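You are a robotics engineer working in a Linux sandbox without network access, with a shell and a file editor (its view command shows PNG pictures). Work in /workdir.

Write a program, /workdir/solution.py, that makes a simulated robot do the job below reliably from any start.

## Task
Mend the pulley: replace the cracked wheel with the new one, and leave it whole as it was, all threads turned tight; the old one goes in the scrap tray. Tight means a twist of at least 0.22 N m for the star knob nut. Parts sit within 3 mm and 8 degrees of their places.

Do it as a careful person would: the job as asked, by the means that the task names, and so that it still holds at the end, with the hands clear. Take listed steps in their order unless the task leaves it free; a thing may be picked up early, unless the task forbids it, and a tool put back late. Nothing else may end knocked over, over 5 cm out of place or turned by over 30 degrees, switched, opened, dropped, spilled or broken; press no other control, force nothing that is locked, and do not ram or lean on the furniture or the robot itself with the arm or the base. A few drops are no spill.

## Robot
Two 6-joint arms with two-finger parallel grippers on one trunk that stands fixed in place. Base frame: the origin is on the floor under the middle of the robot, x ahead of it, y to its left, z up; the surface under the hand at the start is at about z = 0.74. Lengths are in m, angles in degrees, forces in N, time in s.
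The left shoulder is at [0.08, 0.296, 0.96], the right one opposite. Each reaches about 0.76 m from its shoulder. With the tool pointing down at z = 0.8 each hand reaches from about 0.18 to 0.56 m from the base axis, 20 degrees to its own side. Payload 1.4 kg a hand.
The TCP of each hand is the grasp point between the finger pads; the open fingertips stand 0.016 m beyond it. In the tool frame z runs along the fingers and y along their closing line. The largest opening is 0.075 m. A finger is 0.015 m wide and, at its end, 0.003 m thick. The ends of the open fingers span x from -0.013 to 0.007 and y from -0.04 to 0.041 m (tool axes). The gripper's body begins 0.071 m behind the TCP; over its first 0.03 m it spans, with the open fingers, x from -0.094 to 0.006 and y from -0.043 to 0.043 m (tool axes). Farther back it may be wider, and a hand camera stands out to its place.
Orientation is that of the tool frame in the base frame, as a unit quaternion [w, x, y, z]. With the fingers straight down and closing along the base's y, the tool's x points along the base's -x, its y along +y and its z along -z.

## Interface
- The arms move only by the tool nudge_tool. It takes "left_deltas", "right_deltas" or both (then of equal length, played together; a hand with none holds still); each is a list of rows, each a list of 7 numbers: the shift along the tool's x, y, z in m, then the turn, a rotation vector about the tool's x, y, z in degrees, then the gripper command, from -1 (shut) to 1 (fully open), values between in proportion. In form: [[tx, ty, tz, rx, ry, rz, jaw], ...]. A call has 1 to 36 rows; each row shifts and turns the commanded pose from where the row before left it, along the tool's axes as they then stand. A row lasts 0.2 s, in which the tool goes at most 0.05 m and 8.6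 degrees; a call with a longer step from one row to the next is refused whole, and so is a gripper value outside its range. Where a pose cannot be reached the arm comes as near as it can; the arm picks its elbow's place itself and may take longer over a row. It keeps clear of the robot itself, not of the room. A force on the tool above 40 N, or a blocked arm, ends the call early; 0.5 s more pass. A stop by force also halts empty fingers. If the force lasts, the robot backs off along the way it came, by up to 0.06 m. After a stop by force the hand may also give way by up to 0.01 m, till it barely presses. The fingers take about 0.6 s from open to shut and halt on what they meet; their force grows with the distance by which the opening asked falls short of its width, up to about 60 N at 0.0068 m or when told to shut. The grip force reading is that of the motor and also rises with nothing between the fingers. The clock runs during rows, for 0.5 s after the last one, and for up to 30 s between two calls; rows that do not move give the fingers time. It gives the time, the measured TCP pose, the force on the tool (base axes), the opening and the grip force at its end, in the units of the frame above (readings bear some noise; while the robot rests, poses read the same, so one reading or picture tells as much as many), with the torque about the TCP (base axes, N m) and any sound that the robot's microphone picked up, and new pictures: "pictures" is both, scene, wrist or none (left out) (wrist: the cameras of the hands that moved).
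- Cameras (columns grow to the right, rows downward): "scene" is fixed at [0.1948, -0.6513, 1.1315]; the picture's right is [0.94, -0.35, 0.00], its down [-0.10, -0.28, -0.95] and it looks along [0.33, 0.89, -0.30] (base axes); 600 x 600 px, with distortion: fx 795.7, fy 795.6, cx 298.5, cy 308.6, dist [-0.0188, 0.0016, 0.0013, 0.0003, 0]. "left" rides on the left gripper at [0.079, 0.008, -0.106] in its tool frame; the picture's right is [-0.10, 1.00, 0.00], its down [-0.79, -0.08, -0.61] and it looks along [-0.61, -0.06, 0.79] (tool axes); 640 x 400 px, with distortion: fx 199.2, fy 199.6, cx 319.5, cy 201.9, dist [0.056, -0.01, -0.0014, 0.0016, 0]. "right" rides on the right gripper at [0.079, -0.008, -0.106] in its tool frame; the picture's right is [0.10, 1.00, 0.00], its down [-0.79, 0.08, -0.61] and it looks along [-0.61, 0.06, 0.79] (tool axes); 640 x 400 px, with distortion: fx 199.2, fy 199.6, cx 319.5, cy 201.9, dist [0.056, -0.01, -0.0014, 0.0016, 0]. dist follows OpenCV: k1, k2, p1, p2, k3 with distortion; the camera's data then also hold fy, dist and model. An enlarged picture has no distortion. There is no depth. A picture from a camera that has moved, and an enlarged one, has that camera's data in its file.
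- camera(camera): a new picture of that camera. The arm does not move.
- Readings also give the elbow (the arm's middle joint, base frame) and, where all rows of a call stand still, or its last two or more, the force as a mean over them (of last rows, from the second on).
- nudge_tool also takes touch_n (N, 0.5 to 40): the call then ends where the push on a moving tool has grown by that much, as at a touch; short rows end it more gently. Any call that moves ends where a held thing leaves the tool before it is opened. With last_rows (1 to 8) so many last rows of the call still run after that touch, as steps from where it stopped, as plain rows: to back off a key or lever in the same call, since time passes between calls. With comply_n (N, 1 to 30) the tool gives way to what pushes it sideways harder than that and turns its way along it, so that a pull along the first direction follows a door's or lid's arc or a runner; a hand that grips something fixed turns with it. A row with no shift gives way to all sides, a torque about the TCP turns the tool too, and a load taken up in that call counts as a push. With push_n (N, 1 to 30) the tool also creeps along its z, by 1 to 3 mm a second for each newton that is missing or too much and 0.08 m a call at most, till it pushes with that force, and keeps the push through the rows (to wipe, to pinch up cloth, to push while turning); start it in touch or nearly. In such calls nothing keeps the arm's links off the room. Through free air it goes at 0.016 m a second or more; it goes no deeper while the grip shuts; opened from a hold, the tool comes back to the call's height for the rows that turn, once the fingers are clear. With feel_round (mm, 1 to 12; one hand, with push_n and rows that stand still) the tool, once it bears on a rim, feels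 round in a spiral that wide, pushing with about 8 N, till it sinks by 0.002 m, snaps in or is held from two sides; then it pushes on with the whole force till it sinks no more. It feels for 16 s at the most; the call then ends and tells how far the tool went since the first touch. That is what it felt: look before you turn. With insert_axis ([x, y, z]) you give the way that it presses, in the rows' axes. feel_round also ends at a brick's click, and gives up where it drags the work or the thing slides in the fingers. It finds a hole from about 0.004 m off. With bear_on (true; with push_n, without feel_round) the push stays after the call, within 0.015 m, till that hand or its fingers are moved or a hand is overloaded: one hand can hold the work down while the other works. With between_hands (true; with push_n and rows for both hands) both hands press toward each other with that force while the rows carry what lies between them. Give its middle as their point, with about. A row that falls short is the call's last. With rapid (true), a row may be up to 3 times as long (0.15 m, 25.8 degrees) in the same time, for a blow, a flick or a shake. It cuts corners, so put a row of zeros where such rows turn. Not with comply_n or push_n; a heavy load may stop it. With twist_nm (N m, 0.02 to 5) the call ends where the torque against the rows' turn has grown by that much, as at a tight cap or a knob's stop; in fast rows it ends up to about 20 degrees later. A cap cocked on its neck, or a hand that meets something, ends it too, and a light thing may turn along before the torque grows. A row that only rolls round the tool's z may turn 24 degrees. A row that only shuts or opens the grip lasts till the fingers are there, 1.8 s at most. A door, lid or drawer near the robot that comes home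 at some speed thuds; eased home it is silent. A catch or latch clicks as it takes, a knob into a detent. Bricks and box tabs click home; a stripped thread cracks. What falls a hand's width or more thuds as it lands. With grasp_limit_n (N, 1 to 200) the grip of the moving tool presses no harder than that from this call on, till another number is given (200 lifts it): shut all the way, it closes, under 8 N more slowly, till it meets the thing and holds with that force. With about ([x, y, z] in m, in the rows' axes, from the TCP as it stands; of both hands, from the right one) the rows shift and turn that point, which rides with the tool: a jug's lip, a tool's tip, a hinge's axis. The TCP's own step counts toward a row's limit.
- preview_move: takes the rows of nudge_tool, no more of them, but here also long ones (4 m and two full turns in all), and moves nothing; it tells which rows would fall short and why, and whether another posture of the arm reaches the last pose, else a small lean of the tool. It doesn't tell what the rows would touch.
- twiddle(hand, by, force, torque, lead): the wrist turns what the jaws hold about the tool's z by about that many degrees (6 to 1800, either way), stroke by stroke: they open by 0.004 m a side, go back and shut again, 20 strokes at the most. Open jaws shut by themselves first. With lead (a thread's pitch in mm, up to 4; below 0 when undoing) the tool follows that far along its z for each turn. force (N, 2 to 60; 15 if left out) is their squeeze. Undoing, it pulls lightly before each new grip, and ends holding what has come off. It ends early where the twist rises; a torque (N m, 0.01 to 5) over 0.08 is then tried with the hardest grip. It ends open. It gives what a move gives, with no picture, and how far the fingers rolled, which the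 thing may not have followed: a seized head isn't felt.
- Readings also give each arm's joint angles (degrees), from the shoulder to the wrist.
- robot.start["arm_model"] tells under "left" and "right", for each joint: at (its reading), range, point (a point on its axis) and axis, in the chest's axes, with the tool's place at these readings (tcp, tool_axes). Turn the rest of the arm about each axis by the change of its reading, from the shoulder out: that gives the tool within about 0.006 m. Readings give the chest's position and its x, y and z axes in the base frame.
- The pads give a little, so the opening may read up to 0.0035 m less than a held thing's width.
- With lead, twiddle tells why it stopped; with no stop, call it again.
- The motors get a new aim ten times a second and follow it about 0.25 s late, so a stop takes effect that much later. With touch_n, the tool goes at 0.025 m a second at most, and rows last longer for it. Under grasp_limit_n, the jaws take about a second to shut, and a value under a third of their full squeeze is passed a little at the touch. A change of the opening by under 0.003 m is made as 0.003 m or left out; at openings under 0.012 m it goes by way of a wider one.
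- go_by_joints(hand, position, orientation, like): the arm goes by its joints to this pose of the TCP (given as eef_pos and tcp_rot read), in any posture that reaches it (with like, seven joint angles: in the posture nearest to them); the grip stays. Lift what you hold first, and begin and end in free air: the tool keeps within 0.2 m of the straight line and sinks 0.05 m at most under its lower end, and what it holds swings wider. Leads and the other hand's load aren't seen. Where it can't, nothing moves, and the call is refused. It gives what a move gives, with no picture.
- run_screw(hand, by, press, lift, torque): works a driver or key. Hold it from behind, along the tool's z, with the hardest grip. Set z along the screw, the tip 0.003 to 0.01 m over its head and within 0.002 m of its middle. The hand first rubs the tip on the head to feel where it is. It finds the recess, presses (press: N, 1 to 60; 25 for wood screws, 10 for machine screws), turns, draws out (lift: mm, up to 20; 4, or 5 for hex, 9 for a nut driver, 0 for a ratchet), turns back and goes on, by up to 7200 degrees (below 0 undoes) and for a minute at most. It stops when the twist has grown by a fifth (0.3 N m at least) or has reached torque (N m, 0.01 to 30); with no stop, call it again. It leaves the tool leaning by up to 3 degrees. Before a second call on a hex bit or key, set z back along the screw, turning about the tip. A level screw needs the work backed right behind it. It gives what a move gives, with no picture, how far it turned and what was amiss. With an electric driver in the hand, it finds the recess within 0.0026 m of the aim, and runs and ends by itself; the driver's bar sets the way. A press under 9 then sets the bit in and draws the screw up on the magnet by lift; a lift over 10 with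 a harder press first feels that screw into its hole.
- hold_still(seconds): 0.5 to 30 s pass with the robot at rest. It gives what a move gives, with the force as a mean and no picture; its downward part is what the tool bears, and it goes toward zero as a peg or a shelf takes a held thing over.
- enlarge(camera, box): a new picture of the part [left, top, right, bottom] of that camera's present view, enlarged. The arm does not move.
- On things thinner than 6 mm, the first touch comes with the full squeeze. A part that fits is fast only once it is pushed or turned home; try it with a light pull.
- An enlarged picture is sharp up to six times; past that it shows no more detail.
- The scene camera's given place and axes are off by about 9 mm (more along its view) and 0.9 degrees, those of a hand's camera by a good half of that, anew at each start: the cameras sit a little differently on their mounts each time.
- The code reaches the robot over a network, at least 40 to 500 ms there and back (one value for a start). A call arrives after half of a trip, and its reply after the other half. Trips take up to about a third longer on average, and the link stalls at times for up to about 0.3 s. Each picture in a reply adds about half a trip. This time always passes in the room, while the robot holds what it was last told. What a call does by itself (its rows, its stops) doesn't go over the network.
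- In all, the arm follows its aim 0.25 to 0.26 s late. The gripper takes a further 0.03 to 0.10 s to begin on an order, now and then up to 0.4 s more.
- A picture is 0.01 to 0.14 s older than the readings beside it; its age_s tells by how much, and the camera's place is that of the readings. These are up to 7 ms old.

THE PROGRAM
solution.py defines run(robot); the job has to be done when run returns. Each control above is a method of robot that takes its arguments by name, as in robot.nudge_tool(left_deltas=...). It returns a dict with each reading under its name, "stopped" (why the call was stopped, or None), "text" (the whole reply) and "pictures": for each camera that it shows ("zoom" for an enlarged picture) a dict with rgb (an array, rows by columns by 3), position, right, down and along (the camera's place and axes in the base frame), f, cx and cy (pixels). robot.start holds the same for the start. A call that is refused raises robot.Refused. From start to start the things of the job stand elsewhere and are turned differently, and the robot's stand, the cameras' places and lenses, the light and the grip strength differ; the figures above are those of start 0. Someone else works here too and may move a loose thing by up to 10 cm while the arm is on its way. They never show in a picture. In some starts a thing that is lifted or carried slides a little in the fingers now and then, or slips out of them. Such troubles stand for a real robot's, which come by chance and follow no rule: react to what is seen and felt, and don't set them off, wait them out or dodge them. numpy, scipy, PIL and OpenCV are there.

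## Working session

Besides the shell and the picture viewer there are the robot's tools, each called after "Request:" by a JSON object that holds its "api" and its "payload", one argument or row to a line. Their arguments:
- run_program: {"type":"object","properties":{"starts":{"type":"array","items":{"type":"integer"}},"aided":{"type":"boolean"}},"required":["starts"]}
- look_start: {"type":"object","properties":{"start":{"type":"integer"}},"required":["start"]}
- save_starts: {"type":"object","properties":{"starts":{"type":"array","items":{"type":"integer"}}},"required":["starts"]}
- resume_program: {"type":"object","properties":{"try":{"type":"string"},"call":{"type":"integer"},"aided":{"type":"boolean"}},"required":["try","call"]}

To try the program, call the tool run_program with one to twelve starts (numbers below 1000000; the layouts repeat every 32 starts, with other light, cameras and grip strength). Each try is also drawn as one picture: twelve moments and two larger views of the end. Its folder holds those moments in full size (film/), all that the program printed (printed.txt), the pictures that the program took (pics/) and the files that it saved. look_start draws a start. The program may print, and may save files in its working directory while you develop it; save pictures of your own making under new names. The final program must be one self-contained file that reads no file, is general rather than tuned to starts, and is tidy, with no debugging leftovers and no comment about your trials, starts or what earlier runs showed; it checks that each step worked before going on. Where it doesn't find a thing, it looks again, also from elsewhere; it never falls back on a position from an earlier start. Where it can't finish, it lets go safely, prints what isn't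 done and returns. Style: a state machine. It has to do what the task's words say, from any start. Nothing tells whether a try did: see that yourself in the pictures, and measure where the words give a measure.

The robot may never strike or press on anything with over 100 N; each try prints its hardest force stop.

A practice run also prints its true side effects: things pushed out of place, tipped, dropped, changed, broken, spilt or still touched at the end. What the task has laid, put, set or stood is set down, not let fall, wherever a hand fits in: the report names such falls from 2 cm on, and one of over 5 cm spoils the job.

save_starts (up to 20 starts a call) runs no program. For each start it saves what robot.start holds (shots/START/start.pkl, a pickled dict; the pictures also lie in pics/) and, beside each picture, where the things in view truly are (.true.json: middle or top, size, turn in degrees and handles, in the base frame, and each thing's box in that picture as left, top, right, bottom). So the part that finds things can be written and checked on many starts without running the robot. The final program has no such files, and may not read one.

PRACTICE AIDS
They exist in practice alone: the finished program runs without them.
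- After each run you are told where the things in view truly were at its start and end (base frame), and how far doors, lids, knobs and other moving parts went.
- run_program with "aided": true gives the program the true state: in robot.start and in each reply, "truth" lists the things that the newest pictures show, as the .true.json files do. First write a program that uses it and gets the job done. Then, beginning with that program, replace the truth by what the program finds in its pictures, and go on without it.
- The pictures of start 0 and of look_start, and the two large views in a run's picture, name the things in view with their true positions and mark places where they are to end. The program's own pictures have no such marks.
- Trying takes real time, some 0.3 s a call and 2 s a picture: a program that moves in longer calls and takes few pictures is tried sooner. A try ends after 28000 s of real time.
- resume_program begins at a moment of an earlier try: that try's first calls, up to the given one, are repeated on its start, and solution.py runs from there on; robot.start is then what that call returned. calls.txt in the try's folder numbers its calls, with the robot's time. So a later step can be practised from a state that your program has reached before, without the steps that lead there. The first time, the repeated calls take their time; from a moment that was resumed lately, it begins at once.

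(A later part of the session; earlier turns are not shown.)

```bash
cd /workdir && cat src/c_vision.py src/d_arm.py
```

```text
# ----------------------------------------------------------------------------------------------
# Vision: shapes are fitted to the edges in pictures
# ----------------------------------------------------------------------------------------------

# How log(red, green, blue) differs between the inside of an edge and its outside.
CONTRAST = {"red": (1, -1, 0), "board": (1, -1, 0), "wood": (0.4, 1, -0.9), "black": (-1, 0, 0), "white": (0, 0, 1),
            "olive": (0, 0, 0), "yellow": (0, 1, -1), "brass": (0, 0, 0), "steel": (0, 0, 0),
            "bore": (-0.3, -0.3, -0.3), "crease": (0.3, 0.3, 0.3)}


class View:
    def __init__(self, picture):
        self.rgb = picture["rgb"]
        self.size = np.array(self.rgb.shape[1::-1])
        self.focal = np.array([picture["f"], picture.get("fy", picture["f"])], float)
        self.centre = np.array([picture["cx"], picture["cy"]], float)
        self.distortion = np.array(picture.get("dist", np.zeros(5)), float)
        axes = np.c_[picture["right"], picture["down"], picture["along"]]
        self.told = pose(np.array(picture["position"]) * 1000, Rotation.from_matrix(axes).as_matrix())
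        self.image = cv2.GaussianBlur(self.rgb.astype(np.float32), (0, 0), 0.7)
        self.camera = self.tool = self.gap = None       # in the board frame, once the picture has been fitted
        self.unclaimed = None                           # during a search: where no known thing explains an edge

    def project(self, points):
        x, y = np.moveaxis(points[..., :2] / np.maximum(points[..., 2:], 1.0), -1, 0)
        k1, k2, p1, p2 = self.distortion[:4]
        r2 = np.minimum(x * x + y * y, 4.5)
        gain = 1 + k1 * r2 + k2 * r2 * r2
        return np.stack([x * gain + 2 * p1 * x * y + p2 * (r2 + 2 * x * x),
                         y * gain + p1 * (r2 + 2 * y * y) + 2 * p2 * x * y], -1) * self.focal + self.centre

    def rays(self, pixels):
        rays = np.c_[(pixels - self.centre) / self.focal, np.ones(len(pixels))] * 100
        for _ in range(6):
            rays[:, :2] += 80 * (pixels - self.project(rays)) / self.focal
        return unit(rays)

    def shows(self, points, pixels):
        return (points[..., 2] > 25) & (pixels > 3).all(-1) & (pixels < self.size - 4).all(-1)

    def colours(self, pixels, image=None):
        pixels = np.clip(pixels, -1e4, 1e4).astype(np.float32)
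        return cv2.remap(self.image if image is None else image, pixels[..., 0], pixels[..., 1], cv2.INTER_LINEAR,
                         borderMode=cv2.BORDER_REPLICATE)


class Edges:
    """Model edge points: places, directions, outward ways and the colour contrast expected across them."""

    def __init__(self, at, along, out, contrast):
        self.at, self.along, self.out, self.contrast = at, along, out, contrast


def unhidden(points, eye, solids, own=None):
    """Which points `eye` can see past the solids, given as (pose, planes, margin, slab)."""
    free = np.ones(len(points), bool)
    for T, planes, margin, slab in solids:
        if slab is own and own is not None or not free.any():
            continue
        back = inverse(T)
        free[free] = ~hidden(planes, apply(back, eye), apply(back, points[free]), margin)
    return free


def visible_edges(placed, eye, solids):
    """The edges of the (pose, slab) pairs in `placed` that `eye` can see."""
    found = [(np.zeros((0, 3)),) * 4]
    for T, slab in placed:
        if not slab.seen:
            continue
        at, along, out, rim = slab.edges(apply(inverse(T), eye))
        keep = at[:, 2] > {"wood": 1.2, "board": -1.0}.get(slab.colour, -np.inf)
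        at, along, out = apply(T, at), along @ T[:3, :3].T, out @ T[:3, :3].T
        keep[keep] = unhidden(at[keep], eye, solids, slab)
        crease = CONTRAST["crease" if slab.colour in ("wood", "board", "red", "white") else "steel"]
        contrast = np.where((rim | slab.hole)[:, None], CONTRAST[slab.colour], crease)
        found.append((at[keep], along[keep], out[keep], contrast[keep]))
    return Edges(*(np.concatenate(part) for part in zip(*found)))


def edge_candidates(view, camera, edges, origin, spread):
    """For each edge point the likeliest picture edges across it.

    Gives how each point's pixel offset grows as the model moves about `origin`, the candidates' offsets and
    scores, the offsets' prior spread and the precision that can be had; None if the search would be too wide.
    """
    back = inverse(camera)
    local = apply(back, edges.at)
    pixels = view.project(local)
    inside = view.shows(local, pixels)
    if inside.sum() < 4:
        return None
    local, pixels = local[inside], pixels[inside]
    slopes = np.stack([(view.project(local + 0.1 * back[:3, k]) - pixels) / 0.1 for k in range(3)], -1)
    tangent = unit(np.einsum("nij,nj->ni", slopes, edges.along[inside]))
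    normal = np.c_[tangent[:, 1], -tangent[:, 0]]
    normal *= np.where(np.einsum("ni,nij,nj->n", normal, slopes, edges.out[inside]) < 0, -1, 1)[:, None]
    pull = np.einsum("ni,nij->nj", normal, slopes)
    rows = np.c_[pull, np.radians(np.cross(edges.at[inside] - origin, pull))]
    doubt = np.sqrt(np.einsum("ni,ij,nj->n", rows, spread, rows))
    precision = np.hypot(0.45, 0.15 * np.linalg.norm(pull, axis=1))
    reach = int(np.percentile(2.5 * doubt + 3 * precision, 90)) + 2
    if reach > 45 and view.focal[0] > 300 and not view.distortion.any():
        return None
    steps = np.arange(-min(reach, 45) - 2, min(reach, 45) + 3)
    line = pixels[:, None] + steps[None, :, None] * normal[:, None]
    profile = sum(view.colours(line + side * tangent[:, None]) for side in (-1.5, 0.0, 1.5)) / 3
    change = np.linalg.norm(profile[:, 2:] - profile[:, :-2], axis=2) / 2
    before, here, after = change[:, :-2], change[:, 1:-1], change[:, 2:]
    strength = here * np.sqrt(100 / (profile[:, 2:-2].mean(2) + 15))
    logs = np.log(profile + 10)
    agree = np.einsum("nlc,nc->nl", logs[:, :-4] - logs[:, 4:], edges.contrast[inside])
    scores = (here > before) & (here >= after) & (strength > 2.5)
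    scores = scores * np.minimum(strength / 9, 1) * np.clip(0.75 + 12 * agree, 0.08, 1)
    if view.unclaimed is not None:
        scores = scores * view.colours(line[:, 2:-2], view.unclaimed)
    offsets = steps[2:-2] + 0.5 * (before - after) / np.minimum(before - 2 * here + after, -1e-6)
    likely = scores * np.exp(-0.25 * steps[2:-2] ** 2 / (doubt ** 2 + 4 * precision ** 2)[:, None])
    best = np.argsort(-likely, axis=1)[:, :4]
    return rows, np.take_along_axis(offsets, best, 1), np.take_along_axis(scores, best, 1), doubt, precision


class Fit:
    """A fitted pose, its covariance, the share of edge points that were met, their number, and how well they were met."""

    def __init__(self, T, spread, support=0.0, count=0, grade=0.0):
        self.pose, self.spread, self.support, self.count, self.grade = T, spread, support, count, grade


def fit_pose(shots, prior, spread, sign=1, rounds=3):
    """Fit one pose to pictures. `shots(T)` lists (view, camera pose, edges) if the pose is T.

    `sign` is 1 where the edges move with the pose and -1 where the camera does.
    """
    T, search, weight = prior, spread, np.linalg.inv(spread)
    result = Fit(prior, spread)
    for done in range(rounds):
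        found = [edge_candidates(view, camera, edges, T[:3, 3], search) for view, camera, edges in shots(T)]
        found = [part for part in found if part is not None]
        if not found:
            return result
        rows, offsets, scores, doubt, precision = (np.concatenate(part) for part in zip(*found))
        rows = sign * rows
        pulled = difference(prior, T)

        def settle(step, blurs):
            for blur in blurs:
                width = np.hypot(precision, blur * doubt)
                miss = offsets - (rows @ step)[:, None]
                odds = scores * np.exp(-0.5 * (miss / width[:, None]) ** 2)
                share = odds / (odds.sum(1, keepdims=True) + 0.15) / (6 * width[:, None] ** 2)
                normal = rows.T @ (rows * share.sum(1)[:, None]) + weight
                step = np.linalg.solve(normal, rows.T @ (share * offsets).sum(1) + weight @ pulled)
            merit = np.log(odds.sum(1) + 0.15).sum() / 6 - 0.5 * (step - pulled) @ weight @ (step - pulled)
            return merit, step, normal

        starts = [np.zeros(6)]
        if done == 0 and np.median(doubt / precision) > 2:
            values, ways = np.linalg.eigh(search)
            starts += list(np.random.default_rng(0).normal(size=(24, 6)) * np.sqrt(np.abs(values)) @ ways.T)
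        _, step, normal = max((settle(start, (0.7, 0.5, 0.35, 0.25, 0.18, 0.12, 0.06, 0.0, 0.0)) for start in starts),
                              key=lambda outcome: outcome[0])
        miss = np.abs(offsets - (rows @ step)[:, None]) / precision[:, None]
        T = moved(T, step)
        result = Fit(T, np.linalg.inv(normal), float(((scores * (miss < 2)).max(1) > 0.25).mean()), len(rows),
                     float((scores * np.exp(-miss ** 2 / 8)).max(1).mean()))
        search = 0.08 * search + 2 * result.spread
    return result


def spread_of(shift, rise, tilt, spin):
    return np.diag(np.square([shift, shift, rise, tilt, tilt, spin], dtype=float))


def held_fixed(spread, way):
    """The spread with next to no freedom left along one way."""
    free = np.eye(6) - 0.99 * np.outer(way, way)
    return free @ spread @ free


def fit_fingers(shots, nominal):
    """The tool's pose in its camera's frame, from (view, opening) pairs that show the bare fingers."""
    start, best = nominal, None
    for view, gap in shots:
        def one(T, view=view, gap=gap):
            return [(view, np.eye(4), finger_edges(T, gap))]
        trial = fit_pose(one, nominal, spread_of(5, 5, 0.5, 0.5), rounds=4)
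        if best is None or trial.support > best:
            start, best = trial.pose, trial.support
    prior = pose(start[:3, 3], nominal[:3, :3])
    return fit_pose(lambda T: [(view, np.eye(4), finger_edges(T, gap)) for view, gap in shots],
                    prior, spread_of(2, 2, 0.4, 0.4), rounds=4)


def finger_edges(T, gap):
    at, along, out = finger_outline(gap, inverse(T)[:3, 3])
    return Edges(apply(T, at), along @ T[:3, :3].T, out @ T[:3, :3].T, np.tile(CONTRAST["black"], (len(at), 1)))


def red_patches(view, camera, height):
    """Middles and headings of red patches that have about the block's size if they lie at `height`."""
    red = view.image[..., 0] - view.image[..., 1:].max(2) > 0.33 * (view.image[..., 0] + 15)
    count, labels = cv2.connectedComponents(cv2.morphologyEx(red.astype(np.uint8), cv2.MORPH_CLOSE, np.ones((5, 5))))
    patches = []
    for label in range(1, count):
        rows, columns = np.nonzero(labels == label)
        if len(rows) < 150:
            continue
        rays = view.rays(np.c_[columns, rows].astype(float)) @ camera[:3, :3].T
        if rays[:, 2].max() > -0.15:
            continue
        points = camera[:2, 3] + rays[:, :2] * ((height - camera[2, 3]) / rays[:, 2:])
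        middle, sides, angle = cv2.minAreaRect(points.astype(np.float32))
        if 110 < max(sides) < 220 and 40 < min(sides) < 120 and norm(middle) < 750:
            patches.append((norm(middle - camera[:2, 3]), np.array(middle), wrap(angle + 90 * (sides[0] > sides[1]), 180)))
    return [patch[1:] for patch in sorted(patches, key=lambda patch: patch[0])]


def unclaimed_part(view, explained, horizon):
    """A mask of the picture without the `explained` model edges and all that lies beyond x = `horizon`."""
    columns, rows = np.meshgrid(*(np.arange(1.5, size, 4) for size in view.size))
    rays = view.rays(np.c_[columns.ravel(), rows.ravel()]) @ view.camera[:3, :3].T
    near = rays[:, 0] * view.camera[2, 3] < (horizon - view.camera[0, 3]) * -rays[:, 2]
    mask = cv2.resize((near & (rays[:, 2] < -0.2)).reshape(rows.shape).astype(np.float32), view.rgb.shape[1::-1])
    ends = apply(inverse(view.camera), explained.at[:, None] + explained.along[:, None] * [[-3.5], [3.5]])
    pixels = view.project(ends)
    cv2.polylines(mask, np.round(pixels[view.shows(ends, pixels).all(1)]).astype(np.int32), False, 0.0, 2)
    return mask


def edge_field(view, blur):
    """Which way the picture's unclaimed edges run, as doubled angles."""
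    logs = np.log(view.image + 20)
    gx, gy = (cv2.Sobel(logs, cv2.CV_32F, k, 1 - k) / 8 for k in (1, 0))
    xx, xy, yy = (gx * gx).sum(2), (gx * gy).sum(2), (gy * gy).sum(2)
    weight = view.unclaimed / (xx + yy + 0.025 ** 2)
    field = cv2.GaussianBlur(np.dstack([(xx - yy) * weight, 2 * xy * weight]), (0, 0), blur)
    field[[0, -1]] = field[:, [0, -1]] = 0
    return field


def match_scores(view, field, edges, shifts):
    """How well the edges, moved by each of the shifts, run along those of the picture."""
    every = max(1, len(edges.at) // 40) if len(shifts) > 700 else 1
    back = inverse(view.camera)
    local = (apply(back, edges.at[::every]) + (shifts @ back[:3, :3].T)[:, None]).astype(np.float32)
    along = (edges.along[::every] @ back[:3, :3].T).astype(np.float32)
    x, y = (along[:, k] - local[..., k] * along[:, 2] / local[..., 2] for k in (0, 1))
    found = view.colours(view.project(local), field)
    return ((found[..., 0] * (y * y - x * x) - found[..., 1] * 2 * x * y) / (x * x + y * y + 1e-6)).mean(1)


# ----------------------------------------------------------------------------------------------
# An arm: its kinematics, where its tool truly is, and its moves
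# ----------------------------------------------------------------------------------------------

FINGERS_DOWN = np.diag([-1.0, 1.0, -1.0])
FULL_OPENING = 75.0
SLACK = 0.13            # the play of a joint either way, in degrees
PRESSING = 4.0          # an upward force on the tool that friction alone does not explain, in newtons


class Trouble(Exception):
    """A step did not work."""


def attitude(heading, tilt):
    """The tool's axes with the pads upright and the fingers tilted forward, toward `heading`."""
    return turn([0, 0, heading]) @ turn([0, -tilt, 0]) @ FINGERS_DOWN


def pad_point(length):
    """The point between the middles of the pads that lies this far up the fingers, in the tool frame."""
    return np.array([-1.2 - 0.38 * length, 0.0, 16.0 - 0.92 * length])


def reaching(point, depth, heading, tilt):
    """The tool's pose with `point` between the middles of the pads and the fingertips `depth` below it."""
    R = attitude(heading, tilt)
    length = (depth - 4.7 * abs(math.sin(math.radians(tilt)))) / math.cos(math.radians(tilt - 22.5))
    return pose(point - R @ pad_point(length), R)


def swung(tool, axis, angle, rise=0.0):
    """The tool's pose after a turn about the upright line through `axis`."""
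    return upright(np.r_[axis[:2], rise], angle) @ pose(np.r_[-axis[:2], 0]) @ tool


def heading_of(tool):
    return math.degrees(math.atan2(-tool[0, 1], tool[1, 1]))


def tilt_of(tool):
    return math.degrees(math.atan2(-tool[2, 0], -tool[2, 2]))


class Chain:
    """The kinematics of one arm in the base frame."""

    JOINTS = [0, 1, 3, 4, 5, 6]

    def __init__(self, model, chest):
        self.rest = np.array(model["at"], float)[self.JOINTS]
        self.limits = np.array(model["range"], float)[self.JOINTS]
        self.points = apply(chest, np.array(model["point"])[self.JOINTS] * 1000)
        self.axes = unit(np.array(model["axis"])[self.JOINTS]) @ chest[:3, :3].T
        self.tool = chest @ pose(np.array(model["tcp"]) * 1000,
                                 Rotation.from_matrix(np.array(model["tool_axes"]).T).as_matrix())

    def forward(self, angles):
        """The tool's pose, its Jacobian, and the joints' places."""
        T, points, axes = np.eye(4), [], []
        for point, axis, R in zip(self.points, self.axes, turn(self.axes * (angles - self.rest)[:, None])):
            points.append(apply(T, point))
            axes.append(T[:3, :3] @ axis)
            T = T @ pose(point - R @ point, R)
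        tool, points, axes = T @ self.tool, np.array(points), np.array(axes)
        return tool, np.r_[np.radians(np.cross(axes, tool[:3, 3] - points)).T, axes.T], points

    def solve(self, tool):
        """Joint angles for a tool pose with the elbow up, or None."""
        away = tool[:3, 3] - self.points[0]
        swing = math.degrees(math.atan2(away[1], away[0]))
        angles = np.array([swing * self.axes[0, 2], 40, 80, 35, 90, 0])
        angles[5] = wrap(heading_of(tool) - swing) * -self.axes[0, 2]
        scale = np.array([1, 1, 1, 4, 4, 4.0])
        for _ in range(25):
            here, jacobian, _ = self.forward(angles)
            miss, jacobian = difference(tool, here) * scale, jacobian * scale[:, None]
            if norm(miss) < 0.2:
                return angles
            step = np.linalg.solve(jacobian.T @ jacobian + 0.02 * np.eye(6), jacobian.T @ miss)
            angles = np.clip(angles + step * min(1.0, 25 / np.abs(step).max()), *self.limits.T)
        return None

    def ease(self, tool):
        """How many degrees the pose leaves to the joints' ends and to a stretched elbow; below 0 out of reach."""
        angles = self.solve(tool)
        if angles is None:
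            return -1.0
        return float(min((angles - self.limits[:, 0]).min(), (self.limits[:, 1] - angles).min(), (angles[2] - 25) / 2))


class Arm:
    """Moves one arm by true poses in the board frame.

    The readings miss the true pose by joint offsets, sag and play. A Kalman filter learns these from the
    hand's camera; its last six states hold what the others leave unexplained around the present posture.
    """

    DOUBTS = ([0.5, 0.5, 0.5, 2.5, 2.5, 2.5] + [1.5] * 3 + [25, 25, 6] + [0.7] * 3 + [0.6] * 3
              + [0.06, 0.1, 0.8, 0.8] + [0.04] * 6 + [0.7] * 3 + [0.15] * 3)

    def __init__(self, robot, side):
        start = robot.start
        self.robot, self.side = robot, side
        self.chain = Chain(start["arm_model"][side],
                           pose(np.array(start["chest position"]) * 1000, np.array(start["chest axes"], float).T))
        self.board = np.eye(4)          # the board frame in the base frame, as first found
        self.play = np.zeros(6)
        self.reading = self.angles = None
        self.forget()
        self.take(start)
        self.aim = self.reading.copy()
        self.unloaded = np.zeros(6)     # the strain when the tool was last brought to a pose in free air
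        self.jaw = FULL_OPENING
        self.mount = inverse(View(start["pictures"][side]).told) @ self.reading      # the tool seen from its camera
        self.load = None
        self.parked = False
        self.fresh = None               # the picture taken since the last move

    def forget(self):
        self.state = np.zeros(len(self.DOUBTS))
        self.state[-12] = -SLACK
        self.covariance = np.diag(np.square(self.DOUBTS))

    def take(self, reply):
        w, x, y, z = reply[self.side + "_tcp_rot"]
        reading = pose(np.array(reply[self.side + "_eef_pos"]) * 1000, Rotation.from_quat([x, y, z, w]).as_matrix())
        angles = np.array(reply[self.side + "_joint angles"], float)[Chain.JOINTS]
        if self.reading is not None:
            step = difference(reading, self.reading)
            change = angles - self.angles
            if np.abs(change).max() < 3:
                change = np.linalg.lstsq(self.chain.forward(angles)[1], step, rcond=1e-3)[0]
            self.play = np.clip(self.play + change / SLACK, -1, 1)
            self.unsettle(min(1.0, 0.12 + norm(step[:3]) / 120 + norm(step[3:]) / 50))
        self.reading, self.angles = reading, angles
        self.gap = reply[self.side + "_finger_gap"] * 1000
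        self.force = np.array(reply[self.side + "_ft_force"], float)
        self.torque = np.array(reply[self.side + "_ft_torque"], float)
        self.reply = reply

    def unsettle(self, share):
        """Forget this share of what is known about the local error."""
        keep = math.sqrt(max(0.0, 1 - share))
        self.state[-6:] *= keep
        self.covariance[-6:] *= keep
        self.covariance[:, -6:] *= keep
        self.covariance[-6:, -6:] += np.diag(np.square(self.DOUBTS[-6:])) * share * max(1.0, share) * 2

    def causes(self, angles):
        """How each state of the filter moves the tool at these joint angles."""
        tool, jacobian, joints = self.chain.forward(angles)
        masses = [(1, 14, joints[1:3].mean(0)), (2, 10, joints[2:4].mean(0)), (3, 8, joints[4]),
                  (4, 10, joints[5] + 40 * tool[:3, 2])]
        moments = [sum(np.cross(at - joints[k], -weight * UP) @ jacobian[3:, k]
                       for first, weight, at in masses if first >= k) / 1000 for k in range(1, 5)]
        moments = np.array(moments) - [12, 6.3, 0.9, 0]
        return np.c_[jacobian, np.r_[np.zeros((3, 3)), jacobian[3:, 3:]], np.eye(6)[:, :3],
                     np.kron(np.eye(2), tool[:3, :3]), jacobian[:, 1:5] * moments, jacobian * self.play, np.eye(6)]

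    @property
    def tool(self):
        return inverse(self.board) @ moved(self.reading, self.causes(self.angles) @ self.state)

    @property
    def camera(self):
        return self.tool @ inverse(self.mount)

    def spread(self):
        causes, axes = self.causes(self.angles), np.kron(np.eye(2), self.board[:3, :3].T)
        return axes @ causes @ self.covariance @ causes.T @ axes.T

    def learn(self, fit):
        """Take in a tool pose that was fitted to pictures with this filter's prediction as its prior."""
        causes = np.kron(np.eye(2), self.board[:3, :3].T) @ self.causes(self.angles)
        before = causes @ self.covariance @ causes.T
        gain = self.covariance @ causes.T @ np.linalg.inv(before)
        self.state = self.state + gain @ difference(fit.pose, self.tool)
        self.covariance = self.covariance - gain @ (before - fit.spread) @ gain.T

    def as_read(self, tool):
        """What the readings will say when the tool truly has this pose."""
        true = self.board @ tool
        angles = self.chain.solve(moved(true, -self.causes(self.angles) @ self.state))
        return moved(true, -self.causes(self.angles if angles is None else angles) @ self.state)

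    def ease(self, tool):
        return self.chain.ease(moved(self.board @ tool, -self.causes(self.angles) @ self.state))

    def rows_to(self, aim, stride, swing, least=1):
        """Rows that take the aim straight to a new one."""
        step = difference(aim, self.aim)
        count = max(least, math.ceil(norm(step[:3]) / stride), math.ceil(norm(step[3:]) / swing))
        rows = []
        for _ in range(count):
            back = self.aim[:3, :3].T
            rows.append([*(back @ step[:3] / count / 1000).tolist(), *(back @ step[3:] / count).tolist(),
                         float(np.clip(2 * self.jaw / FULL_OPENING - 1, -1, 1))])
            self.aim = moved(self.aim, step / count)
        return rows

    def run(self, rows, picture=False, **options):
        """Play rows and let the arm settle. Gives why they were stopped, or None; a lost load is Trouble."""
        rows = rows + self.rows_to(self.aim, 1.0, 1.0, least=3)
        for first in range(0, len(rows), 36):
            shot = picture and first + 36 >= len(rows)
            reply = self.robot.nudge_tool(**{self.side + "_deltas": rows[first:first + 36]},
                                          pictures="wrist" if shot else "none", **options)
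            self.take(reply)
            self.fresh = reply.get("pictures", {}).get(self.side)
            if reply["stopped"]:
                self.aim = self.reading.copy()
                break
        if self.load is not None:
            self.load.pose = self.tool @ self.load.grip
            if self.gap < self.load.width - 8:
                thing, self.load = self.load, None
                thing.grip, thing.lost = None, True
                raise Trouble("the %s slipped out of the fingers" % thing.name)
        return reply["stopped"]

    @property
    def strain(self):
        """How far the aim lies from the tool, which friction, weight and contact hold back."""
        return difference(self.aim, self.reading)

    def travel(self, tools, stride=16.0, swing=7.0, **options):
        """Go through true poses in free air."""
        offset = self.strain * 0.4
        offset[2] = np.clip(self.strain[2], 0, 12)
        aims = [moved(self.as_read(tool), offset) for tool in tools]
        return self.run([row for aim in aims for row in self.rows_to(aim, stride, swing)], **options)

    def follow(self, tools, stride=8.0, swing=8.2, **options):
        """Go through true poses, of which the first is meant to be the present one."""
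        offset = difference(self.aim, self.as_read(tools[0]))
        aims = [moved(self.as_read(tool), offset) for tool in tools[1:]]
        return self.run([row for aim in aims for row in self.rows_to(aim, stride, swing)], **options)

    def shift(self, step, stride=6.0, swing=4.0, least=1, **options):
        """Move the aim by a step given in the board's axes."""
        step = np.kron(np.eye(2), self.board[:3, :3]) @ step
        return self.run(self.rows_to(moved(self.aim, step), stride, swing, least), **options)

    def correction(self, tool):
        """A step toward a pose. Small misses are partly chance, so they are not made up in full."""
        miss = difference(tool, self.tool)
        miss[:2] *= 0.7 if norm(miss[:2]) < 2.5 else 0.9
        miss[3:] *= 0.8
        return miss

    def gently(self, step):
        """Make a step, but push sideways on nothing harder than a few millimetres of strain do."""
        push = ((self.strain - self.unloaded)[:3] @ self.board[:3, :3] + step[:3])[:2]
        step[:2] -= push * max(0.0, 1 - 5.0 / max(norm(push), 1e-6))
        return self.shift(step, stride=4)

    def home_in(self, tool, aside=1.0, below=1.0, above=1.0, tries=8):
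        """Nudge the tool until it is no farther beside, below and above a pose than this."""
        for _ in range(tries):
            miss, step = difference(tool, self.tool), self.correction(tool)
            level = -above < miss[2] < below
            if level and norm(miss[:2]) < aside and norm(miss[3:]) < 1.0:
                break
            if level or (miss[2] < 0 and self.force[2] > PRESSING):
                step[2] = 0
            if norm(self.strain[:2] + step[:2]) > 20 + norm(step[:2]) or self.shift(step):
                break
        self.unloaded = self.strain

    def rise_to(self, height, **options):
        """Go straight up until the tool is at least at this height."""
        over = self.tool
        for _ in range(6):
            short = height - self.tool[2, 3]
            if short <= 0:
                return True
            step = self.correction(over)
            step[2] = short + 2 + max(0.0, -self.strain[2])
            if self.strain[2] > 22 or self.shift(step, stride=8.0, **options):
                break
        return self.tool[2, 3] >= height

    def set_jaw(self, opening, **options):
        self.jaw = float(np.clip(opening, 0, FULL_OPENING))
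        return self.run([], **options)

    def snapshot(self):
        self.fresh = self.fresh or self.robot.camera(camera=self.side)["pictures"][self.side]
        return View(self.fresh)

    def enlarged(self, view, point, times):
        """An enlarged view about a point given in the camera's frame."""
        half = view.size / times / 2
        middle = np.clip(view.project(np.asarray(point, float)), half, view.size - half)
        box = [int(v) for v in np.r_[middle - half, middle + half]]
        return View(self.robot.enlarge(camera=self.side, box=box)["pictures"]["zoom"])
```

```bash
cd /workdir && cat src/e_bench.py src/g_knobs.py
```

```text
# ----------------------------------------------------------------------------------------------
# The bench: what lies where, kept up to date by looking
# ----------------------------------------------------------------------------------------------

RESTING = spread_of(2.0, 0.1, 0.2, 3.0)
LYING = spread_of(1.5, 0.3, 2.0, 3.0)
ON_STUD = spread_of(0.5, 1.5, 1.5, 1.0)
LOOSE = spread_of(1.5, 1.5, 2.5, 3.0)


class Bench:
    def __init__(self, robot):
        self.robot = robot
        self.left, self.right = Arm(robot, "left"), Arm(robot, "right")
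        self.board = Thing("board", board_slabs())
        self.base = Thing("base", base_slabs(), period=180)
        self.old_wheel = Thing("cracked wheel", wheel_slabs(29, "olive"), 0, WHEEL_SEAT, 58, 10, 9)
        self.new_wheel = Thing("new wheel", wheel_slabs(29, "white"), 0, WHEEL_SEAT, 58, 10, 9)
        self.small_wheel = Thing("small wheel", wheel_slabs(23, "black"), 1, WHEEL_SEAT)
        self.cover = Thing("cover", cover_slabs(), None, COVER_SEAT, 48, 2.5, 8.5, period=180)
        self.tray = Thing("scrap tray", tray_slabs(), waist=12, period=90)
        self.spacers = [Thing("spacer %d" % (k + 1), spacer_slabs(), k, SPACER_SEAT, 22, 6, 4) for k in (0, 1)]
        self.washers = [Thing("washer %d" % (k + 1), washer_slabs(), k, WASHER_SEAT, 26, 2, 2) for k in (0, 1)]
        self.knobs = [Thing("knob %d" % (k + 1), knob_slabs(), k, KNOB_SEAT, 36, 14, 10, period=60) for k in (0, 1)]
        self.things = [self.board, self.base, self.old_wheel, self.new_wheel, self.small_wheel, self.cover, self.tray,
                       *self.spacers, *self.washers, *self.knobs]
        self.stack = []             # the base and what sits on its studs
        self.views = []             # the pictures of the last look

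    def mounted(self, thing, height=None):
        """The pose of a part on its stud, at its seat unless another height is given. Stud 0 bears the large wheel."""
        along = 0.0 if thing.stud is None else STUD_OFFSET * (1 - 2 * thing.stud)
        return self.base.pose @ pose((0, along, thing.seat if height is None else height))

    def assume_whole(self, yaw=0.0):
        self.board.pose, self.base.pose = np.eye(4), upright((0, 0, 0), yaw)
        self.stack = [self.base, self.old_wheel, self.small_wheel, self.cover, *self.spacers, *self.washers, *self.knobs]
        for thing in self.stack[1:]:
            thing.pose = self.mounted(thing)

    def solids(self, tool, gap, skip=()):
        """All that can hide something from the camera of a hand with this pose and opening."""
        solids = [(tool, planes, 1.2, None) for planes in hand_solids(gap)]
        for thing in self.things:
            if thing.known and thing not in skip:
                T = thing.pose if thing.grip is None else tool @ thing.grip
                solids += [(T, slab.planes, 0.5 if thing is self.board else 1.0, slab) for slab in thing.solids]
        return solids

    def look(self, arm, at=None, times=1.0):
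        """Take a picture, and one enlarged so many times about the point `at`, and place the hand by them."""
        if times <= 1.3 and arm.fresh and self.views and self.views[0].rgb is arm.fresh["rgb"] and self.views[0].gap:
            return
        self.views = [arm.snapshot()]
        if times > 1.3:
            self.views.append(arm.enlarged(self.views[0], apply(inverse(arm.camera), at), times))
        fit = self.fit_hand(arm, [self.board], arm.spread())
        if fit.support < 0.65 and fit.count > 60:
            arm.unsettle(4.0)
            fit = self.fit_hand(arm, [self.board], arm.spread())
        if fit.support >= 0.5:
            arm.learn(fit)
        if arm.load is not None:
            arm.load.pose = arm.tool @ arm.load.grip
        for view in self.views:
            view.tool, view.gap, view.camera = arm.tool, arm.gap, arm.camera @ self.creep(view)
        if fit.support < 0.7: log('   (look %.2f %d)' % (fit.support, fit.count))

    def creep(self, view):
        """How the camera moved between the first picture of a look and this one."""
        return inverse(self.views[0].told) @ view.told

    def fit_hand(self, arm, marks, spread):
        placed = [(thing.pose, slab) for thing in marks for slab in thing.slabs]

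        def shots(tool):
            camera = tool @ inverse(arm.mount)
            edges = visible_edges(placed, camera[:3, 3], self.solids(tool, arm.gap))
            return [(view, camera @ self.creep(view), edges) for view in self.views]
        return fit_pose(shots, arm.tool, spread, sign=-1, rounds=2 if np.trace(spread) < 8 else 5)

    def fit_things(self, things, prior, spread, rounds=3):
        """Fit things to the pictures of the last look as one rigid whole; `prior` is a pose of the first."""
        offsets = [np.eye(4)] + [inverse(things[0].pose) @ thing.pose for thing in things[1:]]
        others = [self.solids(view.tool, view.gap, skip=things) for view in self.views]
        if len(things) == 1 and not things[0].period:
            spread = held_fixed(spread, np.r_[0, 0, 0, prior[:3, 2]])

        def shots(T):
            own = [(T @ at, slab.planes, 0.3, slab) for thing, at in zip(things, offsets) for slab in thing.solids]
            placed = [(T @ at, slab) for thing, at in zip(things, offsets) for slab in thing.slabs]
            return [(view, view.camera, visible_edges(placed, view.camera[:3, 3], own + solids))
                    for view, solids in zip(self.views, others)]
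        return fit_pose(shots, prior, spread, rounds=rounds)

    def fit_block(self):
        """Follow the block, which has a little play between its cleats."""
        plates = [thing for thing in (self.base, self.cover) if thing in self.stack]
        level = upright((*self.base.place[:2], 0), yaw_of(self.base.pose))
        fit = self.fit_things(plates, level, spread_of(0.7, 0.1, 0.1, 0.6), rounds=2)
        if fit.support > 0.5:
            change = fit.pose @ inverse(self.base.pose)
            for thing in self.stack:
                thing.pose = fit.pose if thing is self.base else change @ thing.pose

    def watch_load(self, arm, closely=True):
        """Look at how the load sits in the fingers.

        One view tells distance poorly, so the distance is kept unless the thing is seen to have slid.
        """
        thing = arm.load
        self.look(arm, thing.middle, min(2.5, 115 / thing.radius) if closely else 1.0)
        sight = unit(thing.middle - arm.camera[:3, 3])
        fit = self.fit_things([thing], thing.pose, held_fixed(LOOSE, np.r_[sight, 0, 0, 0]))
        change = difference(fit.pose, thing.pose)
        if fit.support < 0.6 or norm(change[:3]) > 1.5 or norm(change[3:5]) > 5:
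            if not closely:
                return self.watch_load(arm)
            for prior, spread in ((fit.pose, LOOSE), (thing.pose, spread_of(5, 5, 10, 10))):
                slid = self.fit_things([thing], prior, spread, rounds=4)
                log('      slid? %.2f against %.2f' % (slid.support, fit.support), difference(slid.pose, thing.pose))
                fit = slid if slid.support > fit.support + 0.05 else fit
        log('   load', '%.2f %d' % (fit.support, fit.count), fit.pose[:3, 3], 'change', difference(fit.pose, thing.pose), tru(self, thing))
        if fit.support > 0.5:
            thing.pose, thing.grip = fit.pose, inverse(arm.tool) @ fit.pose

    def sight(self, arm, thing, spread=None, closely=True):
        """Look at a thing and tell whether it is about where it was."""
        if spread is None:
            spread = RESTING if lean_of(thing.pose) < 5 else LYING
        self.look(arm, thing.middle, min(3.0, 110 / thing.radius) if closely else 1.0)
        if thing in self.stack:
            self.fit_block()
        fit = self.fit_things([thing], thing.pose, spread)
        if fit.support < 0.7:
            shifted_off = self.fit_things([thing], thing.pose, spread + spread_of(3, 0, 0, 10))
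            fit = shifted_off if shifted_off.support > fit.support + 0.03 else fit
        log('   sight', thing.name, '%.2f %d' % (fit.support, fit.count), fit.pose[:3, 3], 'lean %.1f' % lean_of(fit.pose), tru(self, thing))
        if fit.support < 0.62 and not closely:
            return self.sight(arm, thing, spread)
        if fit.support < 0.5:
            return False
        thing.pose = upright((*fit.pose[:2, 3], thing.place[2]), yaw_of(fit.pose)) if spread is RESTING else fit.pose
        return True

    def expect(self, arm, thing, spread=None, closely=True):
        if not self.sight(arm, thing, spread, closely):
            thing.lost = True
            raise Trouble("the %s is not where it should be" % thing.name)

    def lying_about(self):
        return [thing for thing in self.things[2:] if thing.known and thing.grip is None and thing not in self.stack]

    def in_sight(self, arm, tool, thing):
        """Whether the hand's camera sees most of a thing while the tool has this pose."""
        camera, points = tool @ inverse(arm.mount), apply(thing.pose, thing.vertices)
        local = apply(inverse(camera), points)
        seen = self.views[0].shows(local, self.views[0].project(local))
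        seen &= unhidden(points, camera[:3, 3], self.solids(tool, arm.gap, skip=[thing, self.board]))
        return seen.mean() > 0.6 and unit(thing.middle - camera[:3, 3])[2] < -0.5

    def take_stock(self, arm, things):
        """See that those of the things that are in sight have not been moved."""
        for thing in things:
            if self.in_sight(arm, arm.tool, thing):
                self.expect(arm, thing, closely=False)

    def calibrate(self, arm):
        """Find where the fingers are in the hand's camera."""
        shots = []
        for opening in (16.0, FULL_OPENING):
            arm.set_jaw(opening, picture=True)
            view = arm.snapshot()
            shots += [(view, arm.gap), (arm.enlarged(view, arm.mount[:3, 3], 3.5), arm.gap)]
        fit = fit_fingers(shots, arm.mount)
        log('calibrate %.2f' % fit.support, difference(fit.pose, arm.mount))
        if fit.support < 0.7:
            return False
        arm.mount = fit.pose
        return True

    def find_block(self, arm):
        """Set up the board frame from one picture of the hand's camera."""
        arm.board = np.eye(4)
        arm.forget()
        self.views = [arm.snapshot()]
        best = None
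        for middle, yaw in red_patches(self.views[0], arm.camera, BOARD_HEIGHT + 30)[:2]:
            for heading in {0.0, round(yaw / 15) * 15.0}:
                arm.board = upright((*middle, BOARD_HEIGHT), heading)
                fit = self.first_fit(arm)
                log('   first fit %.2f %d' % (fit.support, fit.count), middle, heading)
                if best is None or fit.support > best[0].support:
                    best = fit, arm.board
        if best is None or best[0].support < 0.6:
            arm.board = np.eye(4)
            return False
        arm.board = best[1]
        arm.learn(best[0])
        return True

    def first_fit(self, arm):
        """Fit the hand's pose, given that the block is seen within a few millimetres of where it is expected."""
        tool, spread = arm.tool, arm.spread()
        lever = np.c_[np.eye(3), np.radians(np.cross(np.eye(3), [0, 0, 30] - tool[:3, 3])).T]
        sight = unit([0, 0, 30] - arm.camera[:3, 3])
        seen = lever.T @ (np.eye(3) - np.outer(sight, sight)) @ lever / 6.0 ** 2
        return self.fit_hand(arm, [self.board, self.base, self.cover], np.linalg.inv(np.linalg.inv(spread) + seen))


# ----------------------------------------------------------------------------------------------
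# The knobs: the tilted hand turns them stroke by stroke about their own upright axis
# ----------------------------------------------------------------------------------------------

PITCH = 1.25
THREAD_END = 55.4       # the height of a knob that has only just taken the thread
ON_THREAD = spread_of(0.15, 1.0, 0.4, 8.0)
TIGHT = 0.22            # in newton metres


class Threads(Hands):
    def plan_strokes(self, arm, knob):
        """(middle heading, sweep, tilt) of the longest stroke that the arm makes with ease."""
        swing, plans = self.swing_to(arm, self.mounted(knob)[:3, 3]), []
        for sweep in (120, 90, 60):
            for tilt in TILTS:
                ease = min(arm.ease(self.gripping(knob, self.mounted(knob, height), swing + side * sweep / 2, tilt))
                           for side in (-1, 0, 1) for height in (THREAD_END, STUD_TOP + 14))
                plans.append((min(ease, 10) + sweep / 30 - tilt / 40, swing, sweep, tilt))
        return max(plans)[1:]

    def reach_around(self, arm, knob, heading, tilt):
        """Bring the open fingers to the top of a knob on its stud, unless they are about it already."""
        if norm(arm.tool[:3, 3] - knob.middle) > 20:
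            arm.set_jaw(self.opening_for(knob))
            self.glide(arm, shifted(self.gripping(knob, knob.pose, heading, tilt), 32 * UP))
            self.expect(arm, knob, ON_THREAD + spread_of(0, 0, 0, 15))
            arm.home_in(shifted(self.gripping(knob, knob.pose, heading, tilt), 19 * UP), 1.5, 3.0, 3.0)

    def regrip(self, arm, knob, heading, tilt):
        """With the open fingers about the knob, swing to a heading, see where the knob is, and take it."""
        tool = self.gripping(knob, knob.pose, heading, tilt)
        back = wrap(heading_of(arm.tool) - heading)
        count = max(1, math.ceil(abs(back) / 8))
        arm.travel([swung(tool, knob.place, back * (1 - k / count), 0) for k in range(1, count + 1)], swing=8.2, picture=True)
        self.expect(arm, knob, ON_THREAD, closely=False)
        arm.home_in(self.gripping(knob, knob.pose, heading, tilt), 1.5, 1.8, 2.0, tries=5)
        self.close_on(arm, knob)

    def stroke(self, arm, angle, lift=0.0, pace=8.0, **options):
        """Turn the held knob about its stud, aiming `lift` higher than the thread takes it."""
        tool, axis = arm.tool, self.mounted(arm.load)[:3, 3]
        turns = np.linspace(0, angle, math.ceil(abs(angle) / pace) + 1)
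        stopped = arm.follow([swung(tool, axis, a, a / 360 * PITCH + lift * min(k, 2) / 2) for k, a in enumerate(turns)],
                             **options)
        turned = wrap(heading_of(arm.tool) - heading_of(tool))
        log('   stroke %.0f' % turned, bool(stopped), 'Tz', arm.torque[2], 'rise %.1f' % (arm.tool[2, 3] - tool[2, 3]), 'F', arm.force)
        return turned, stopped

    def leave_on_stud(self, arm, height):
        knob = arm.load
        self.let_go(arm)
        knob.pose = upright(self.mounted(knob, height)[:3, 3], yaw_of(knob.pose))
        self.stack.append(knob)

    def comes_free(self, arm, level):
        """Pull lightly on the held knob. Tells whether the hand rose from this level and left the block behind."""
        arm.shift([0, 0, arm.unloaded[2] + 12 - arm.strain[2], 0, 0, 0], least=2)
        log('   pull %.1f' % (arm.tool[2, 3] - level), arm.force)
        if arm.tool[2, 3] > level + 3.5:
            foot = self.mounted(arm.load, 0.0)[:3, 3]
            self.look(arm, foot + COVER_SEAT * UP, 2.0)
            fit = self.fit_things([self.base, self.cover], self.base.pose, spread_of(0.7, 2.0, 2.0, 0.6))
            log('   block %.2f' % fit.support, difference(fit.pose, self.base.pose))
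            if apply(fit.pose @ inverse(self.base.pose), foot)[2] < 2:
                return True
        arm.shift([0, 0, arm.unloaded[2] - arm.strain[2], 0, 0, 0], least=2)
        return False

    def unscrew(self, arm, knob):
        """Turn a knob off its stud; it ends in the fingers."""
        middle, sweep, tilt = self.plan_strokes(arm, knob)
        log('unscrew', knob.name, middle, sweep, tilt)
        self.reach_around(arm, knob, middle - sweep / 2, tilt)
        for _ in range(2400 // sweep):
            self.regrip(arm, knob, middle - sweep / 2, tilt)
            height, level = knob.place[2], arm.tool[2, 3]
            near_end = height + sweep / 360 * PITCH > THREAD_END - 0.3
            turned, _ = self.stroke(arm, sweep, 6.0 if near_end else 0.0, twist_nm=0.45)
            if near_end and self.comes_free(arm, level):
                return
            self.leave_on_stud(arm, height + turned / 360 * PITCH)
        raise Trouble("the %s does not come off" % knob.name)

    def start_thread(self, arm):
        """Set the held knob on its stud and turn it until the thread holds it."""
        middle, sweep, _ = self.plan_strokes(arm, arm.load)
        for _ in range(4):
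            self.line_up(arm, middle + sweep / 2)
            self.feel_on(arm, middle + sweep / 2, THREAD_END - 0.3)
            level = arm.tool[2, 3]
            self.stroke(arm, -sweep, twist_nm=0.25)
            if not self.comes_free(arm, level):
                return self.leave_on_stud(arm, THREAD_END)
        raise Trouble("the %s does not take the thread" % arm.load.name)

    def twist(self, arm):
        """The torque about the stud with which the hand drives the held knob home, joint friction included."""
        lever = (arm.tool[:3, 3] - self.mounted(arm.load)[:3, 3]) @ arm.board[:3, :3].T / 1000
        return arm.torque[2] + np.cross(lever, arm.force)[2]

    def screw_down(self, arm, knob):
        """Run a knob down its thread and turn it tight."""
        middle, sweep, tilt = self.plan_strokes(arm, knob)
        self.reach_around(arm, knob, middle + sweep / 2, tilt)
        idle = [0.1]
        for _ in range(2400 // sweep):
            self.regrip(arm, knob, middle + sweep / 2, tilt)
            height = knob.place[2]
            turned, stopped = self.stroke(arm, -sweep, pace=4.0 if height < KNOB_SEAT + 1.3 else 8.0, twist_nm=0.25)
            height += turned / 360 * PITCH
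            if not stopped and height > KNOB_SEAT + 1:
                idle.append(self.twist(arm))
            self.leave_on_stud(arm, height)
            if stopped and height < KNOB_SEAT + 1.2:
                self.regrip(arm, knob, middle + 25, tilt)
                tight = self.tighten(arm, np.median(idle))
                self.leave_on_stud(arm, KNOB_SEAT)
                if tight:
                    return
        raise Trouble("the %s does not come tight" % knob.name)

    def tighten(self, arm, idle):
        """Turn on in small steps until the twist is well over the least that counts as tight."""
        twists = [0.0, 0.0]
        for _ in range(24):
            self.stroke(arm, -2.0)
            twists.append(self.twist(arm) - idle)
            log('      twist %.2f idle %.2f' % (twists[-1], idle))
            if min(twists[-3:]) > 1.5 * TIGHT and np.mean(twists[-3:]) > 1.9 * TIGHT:
                return True
        return False
```

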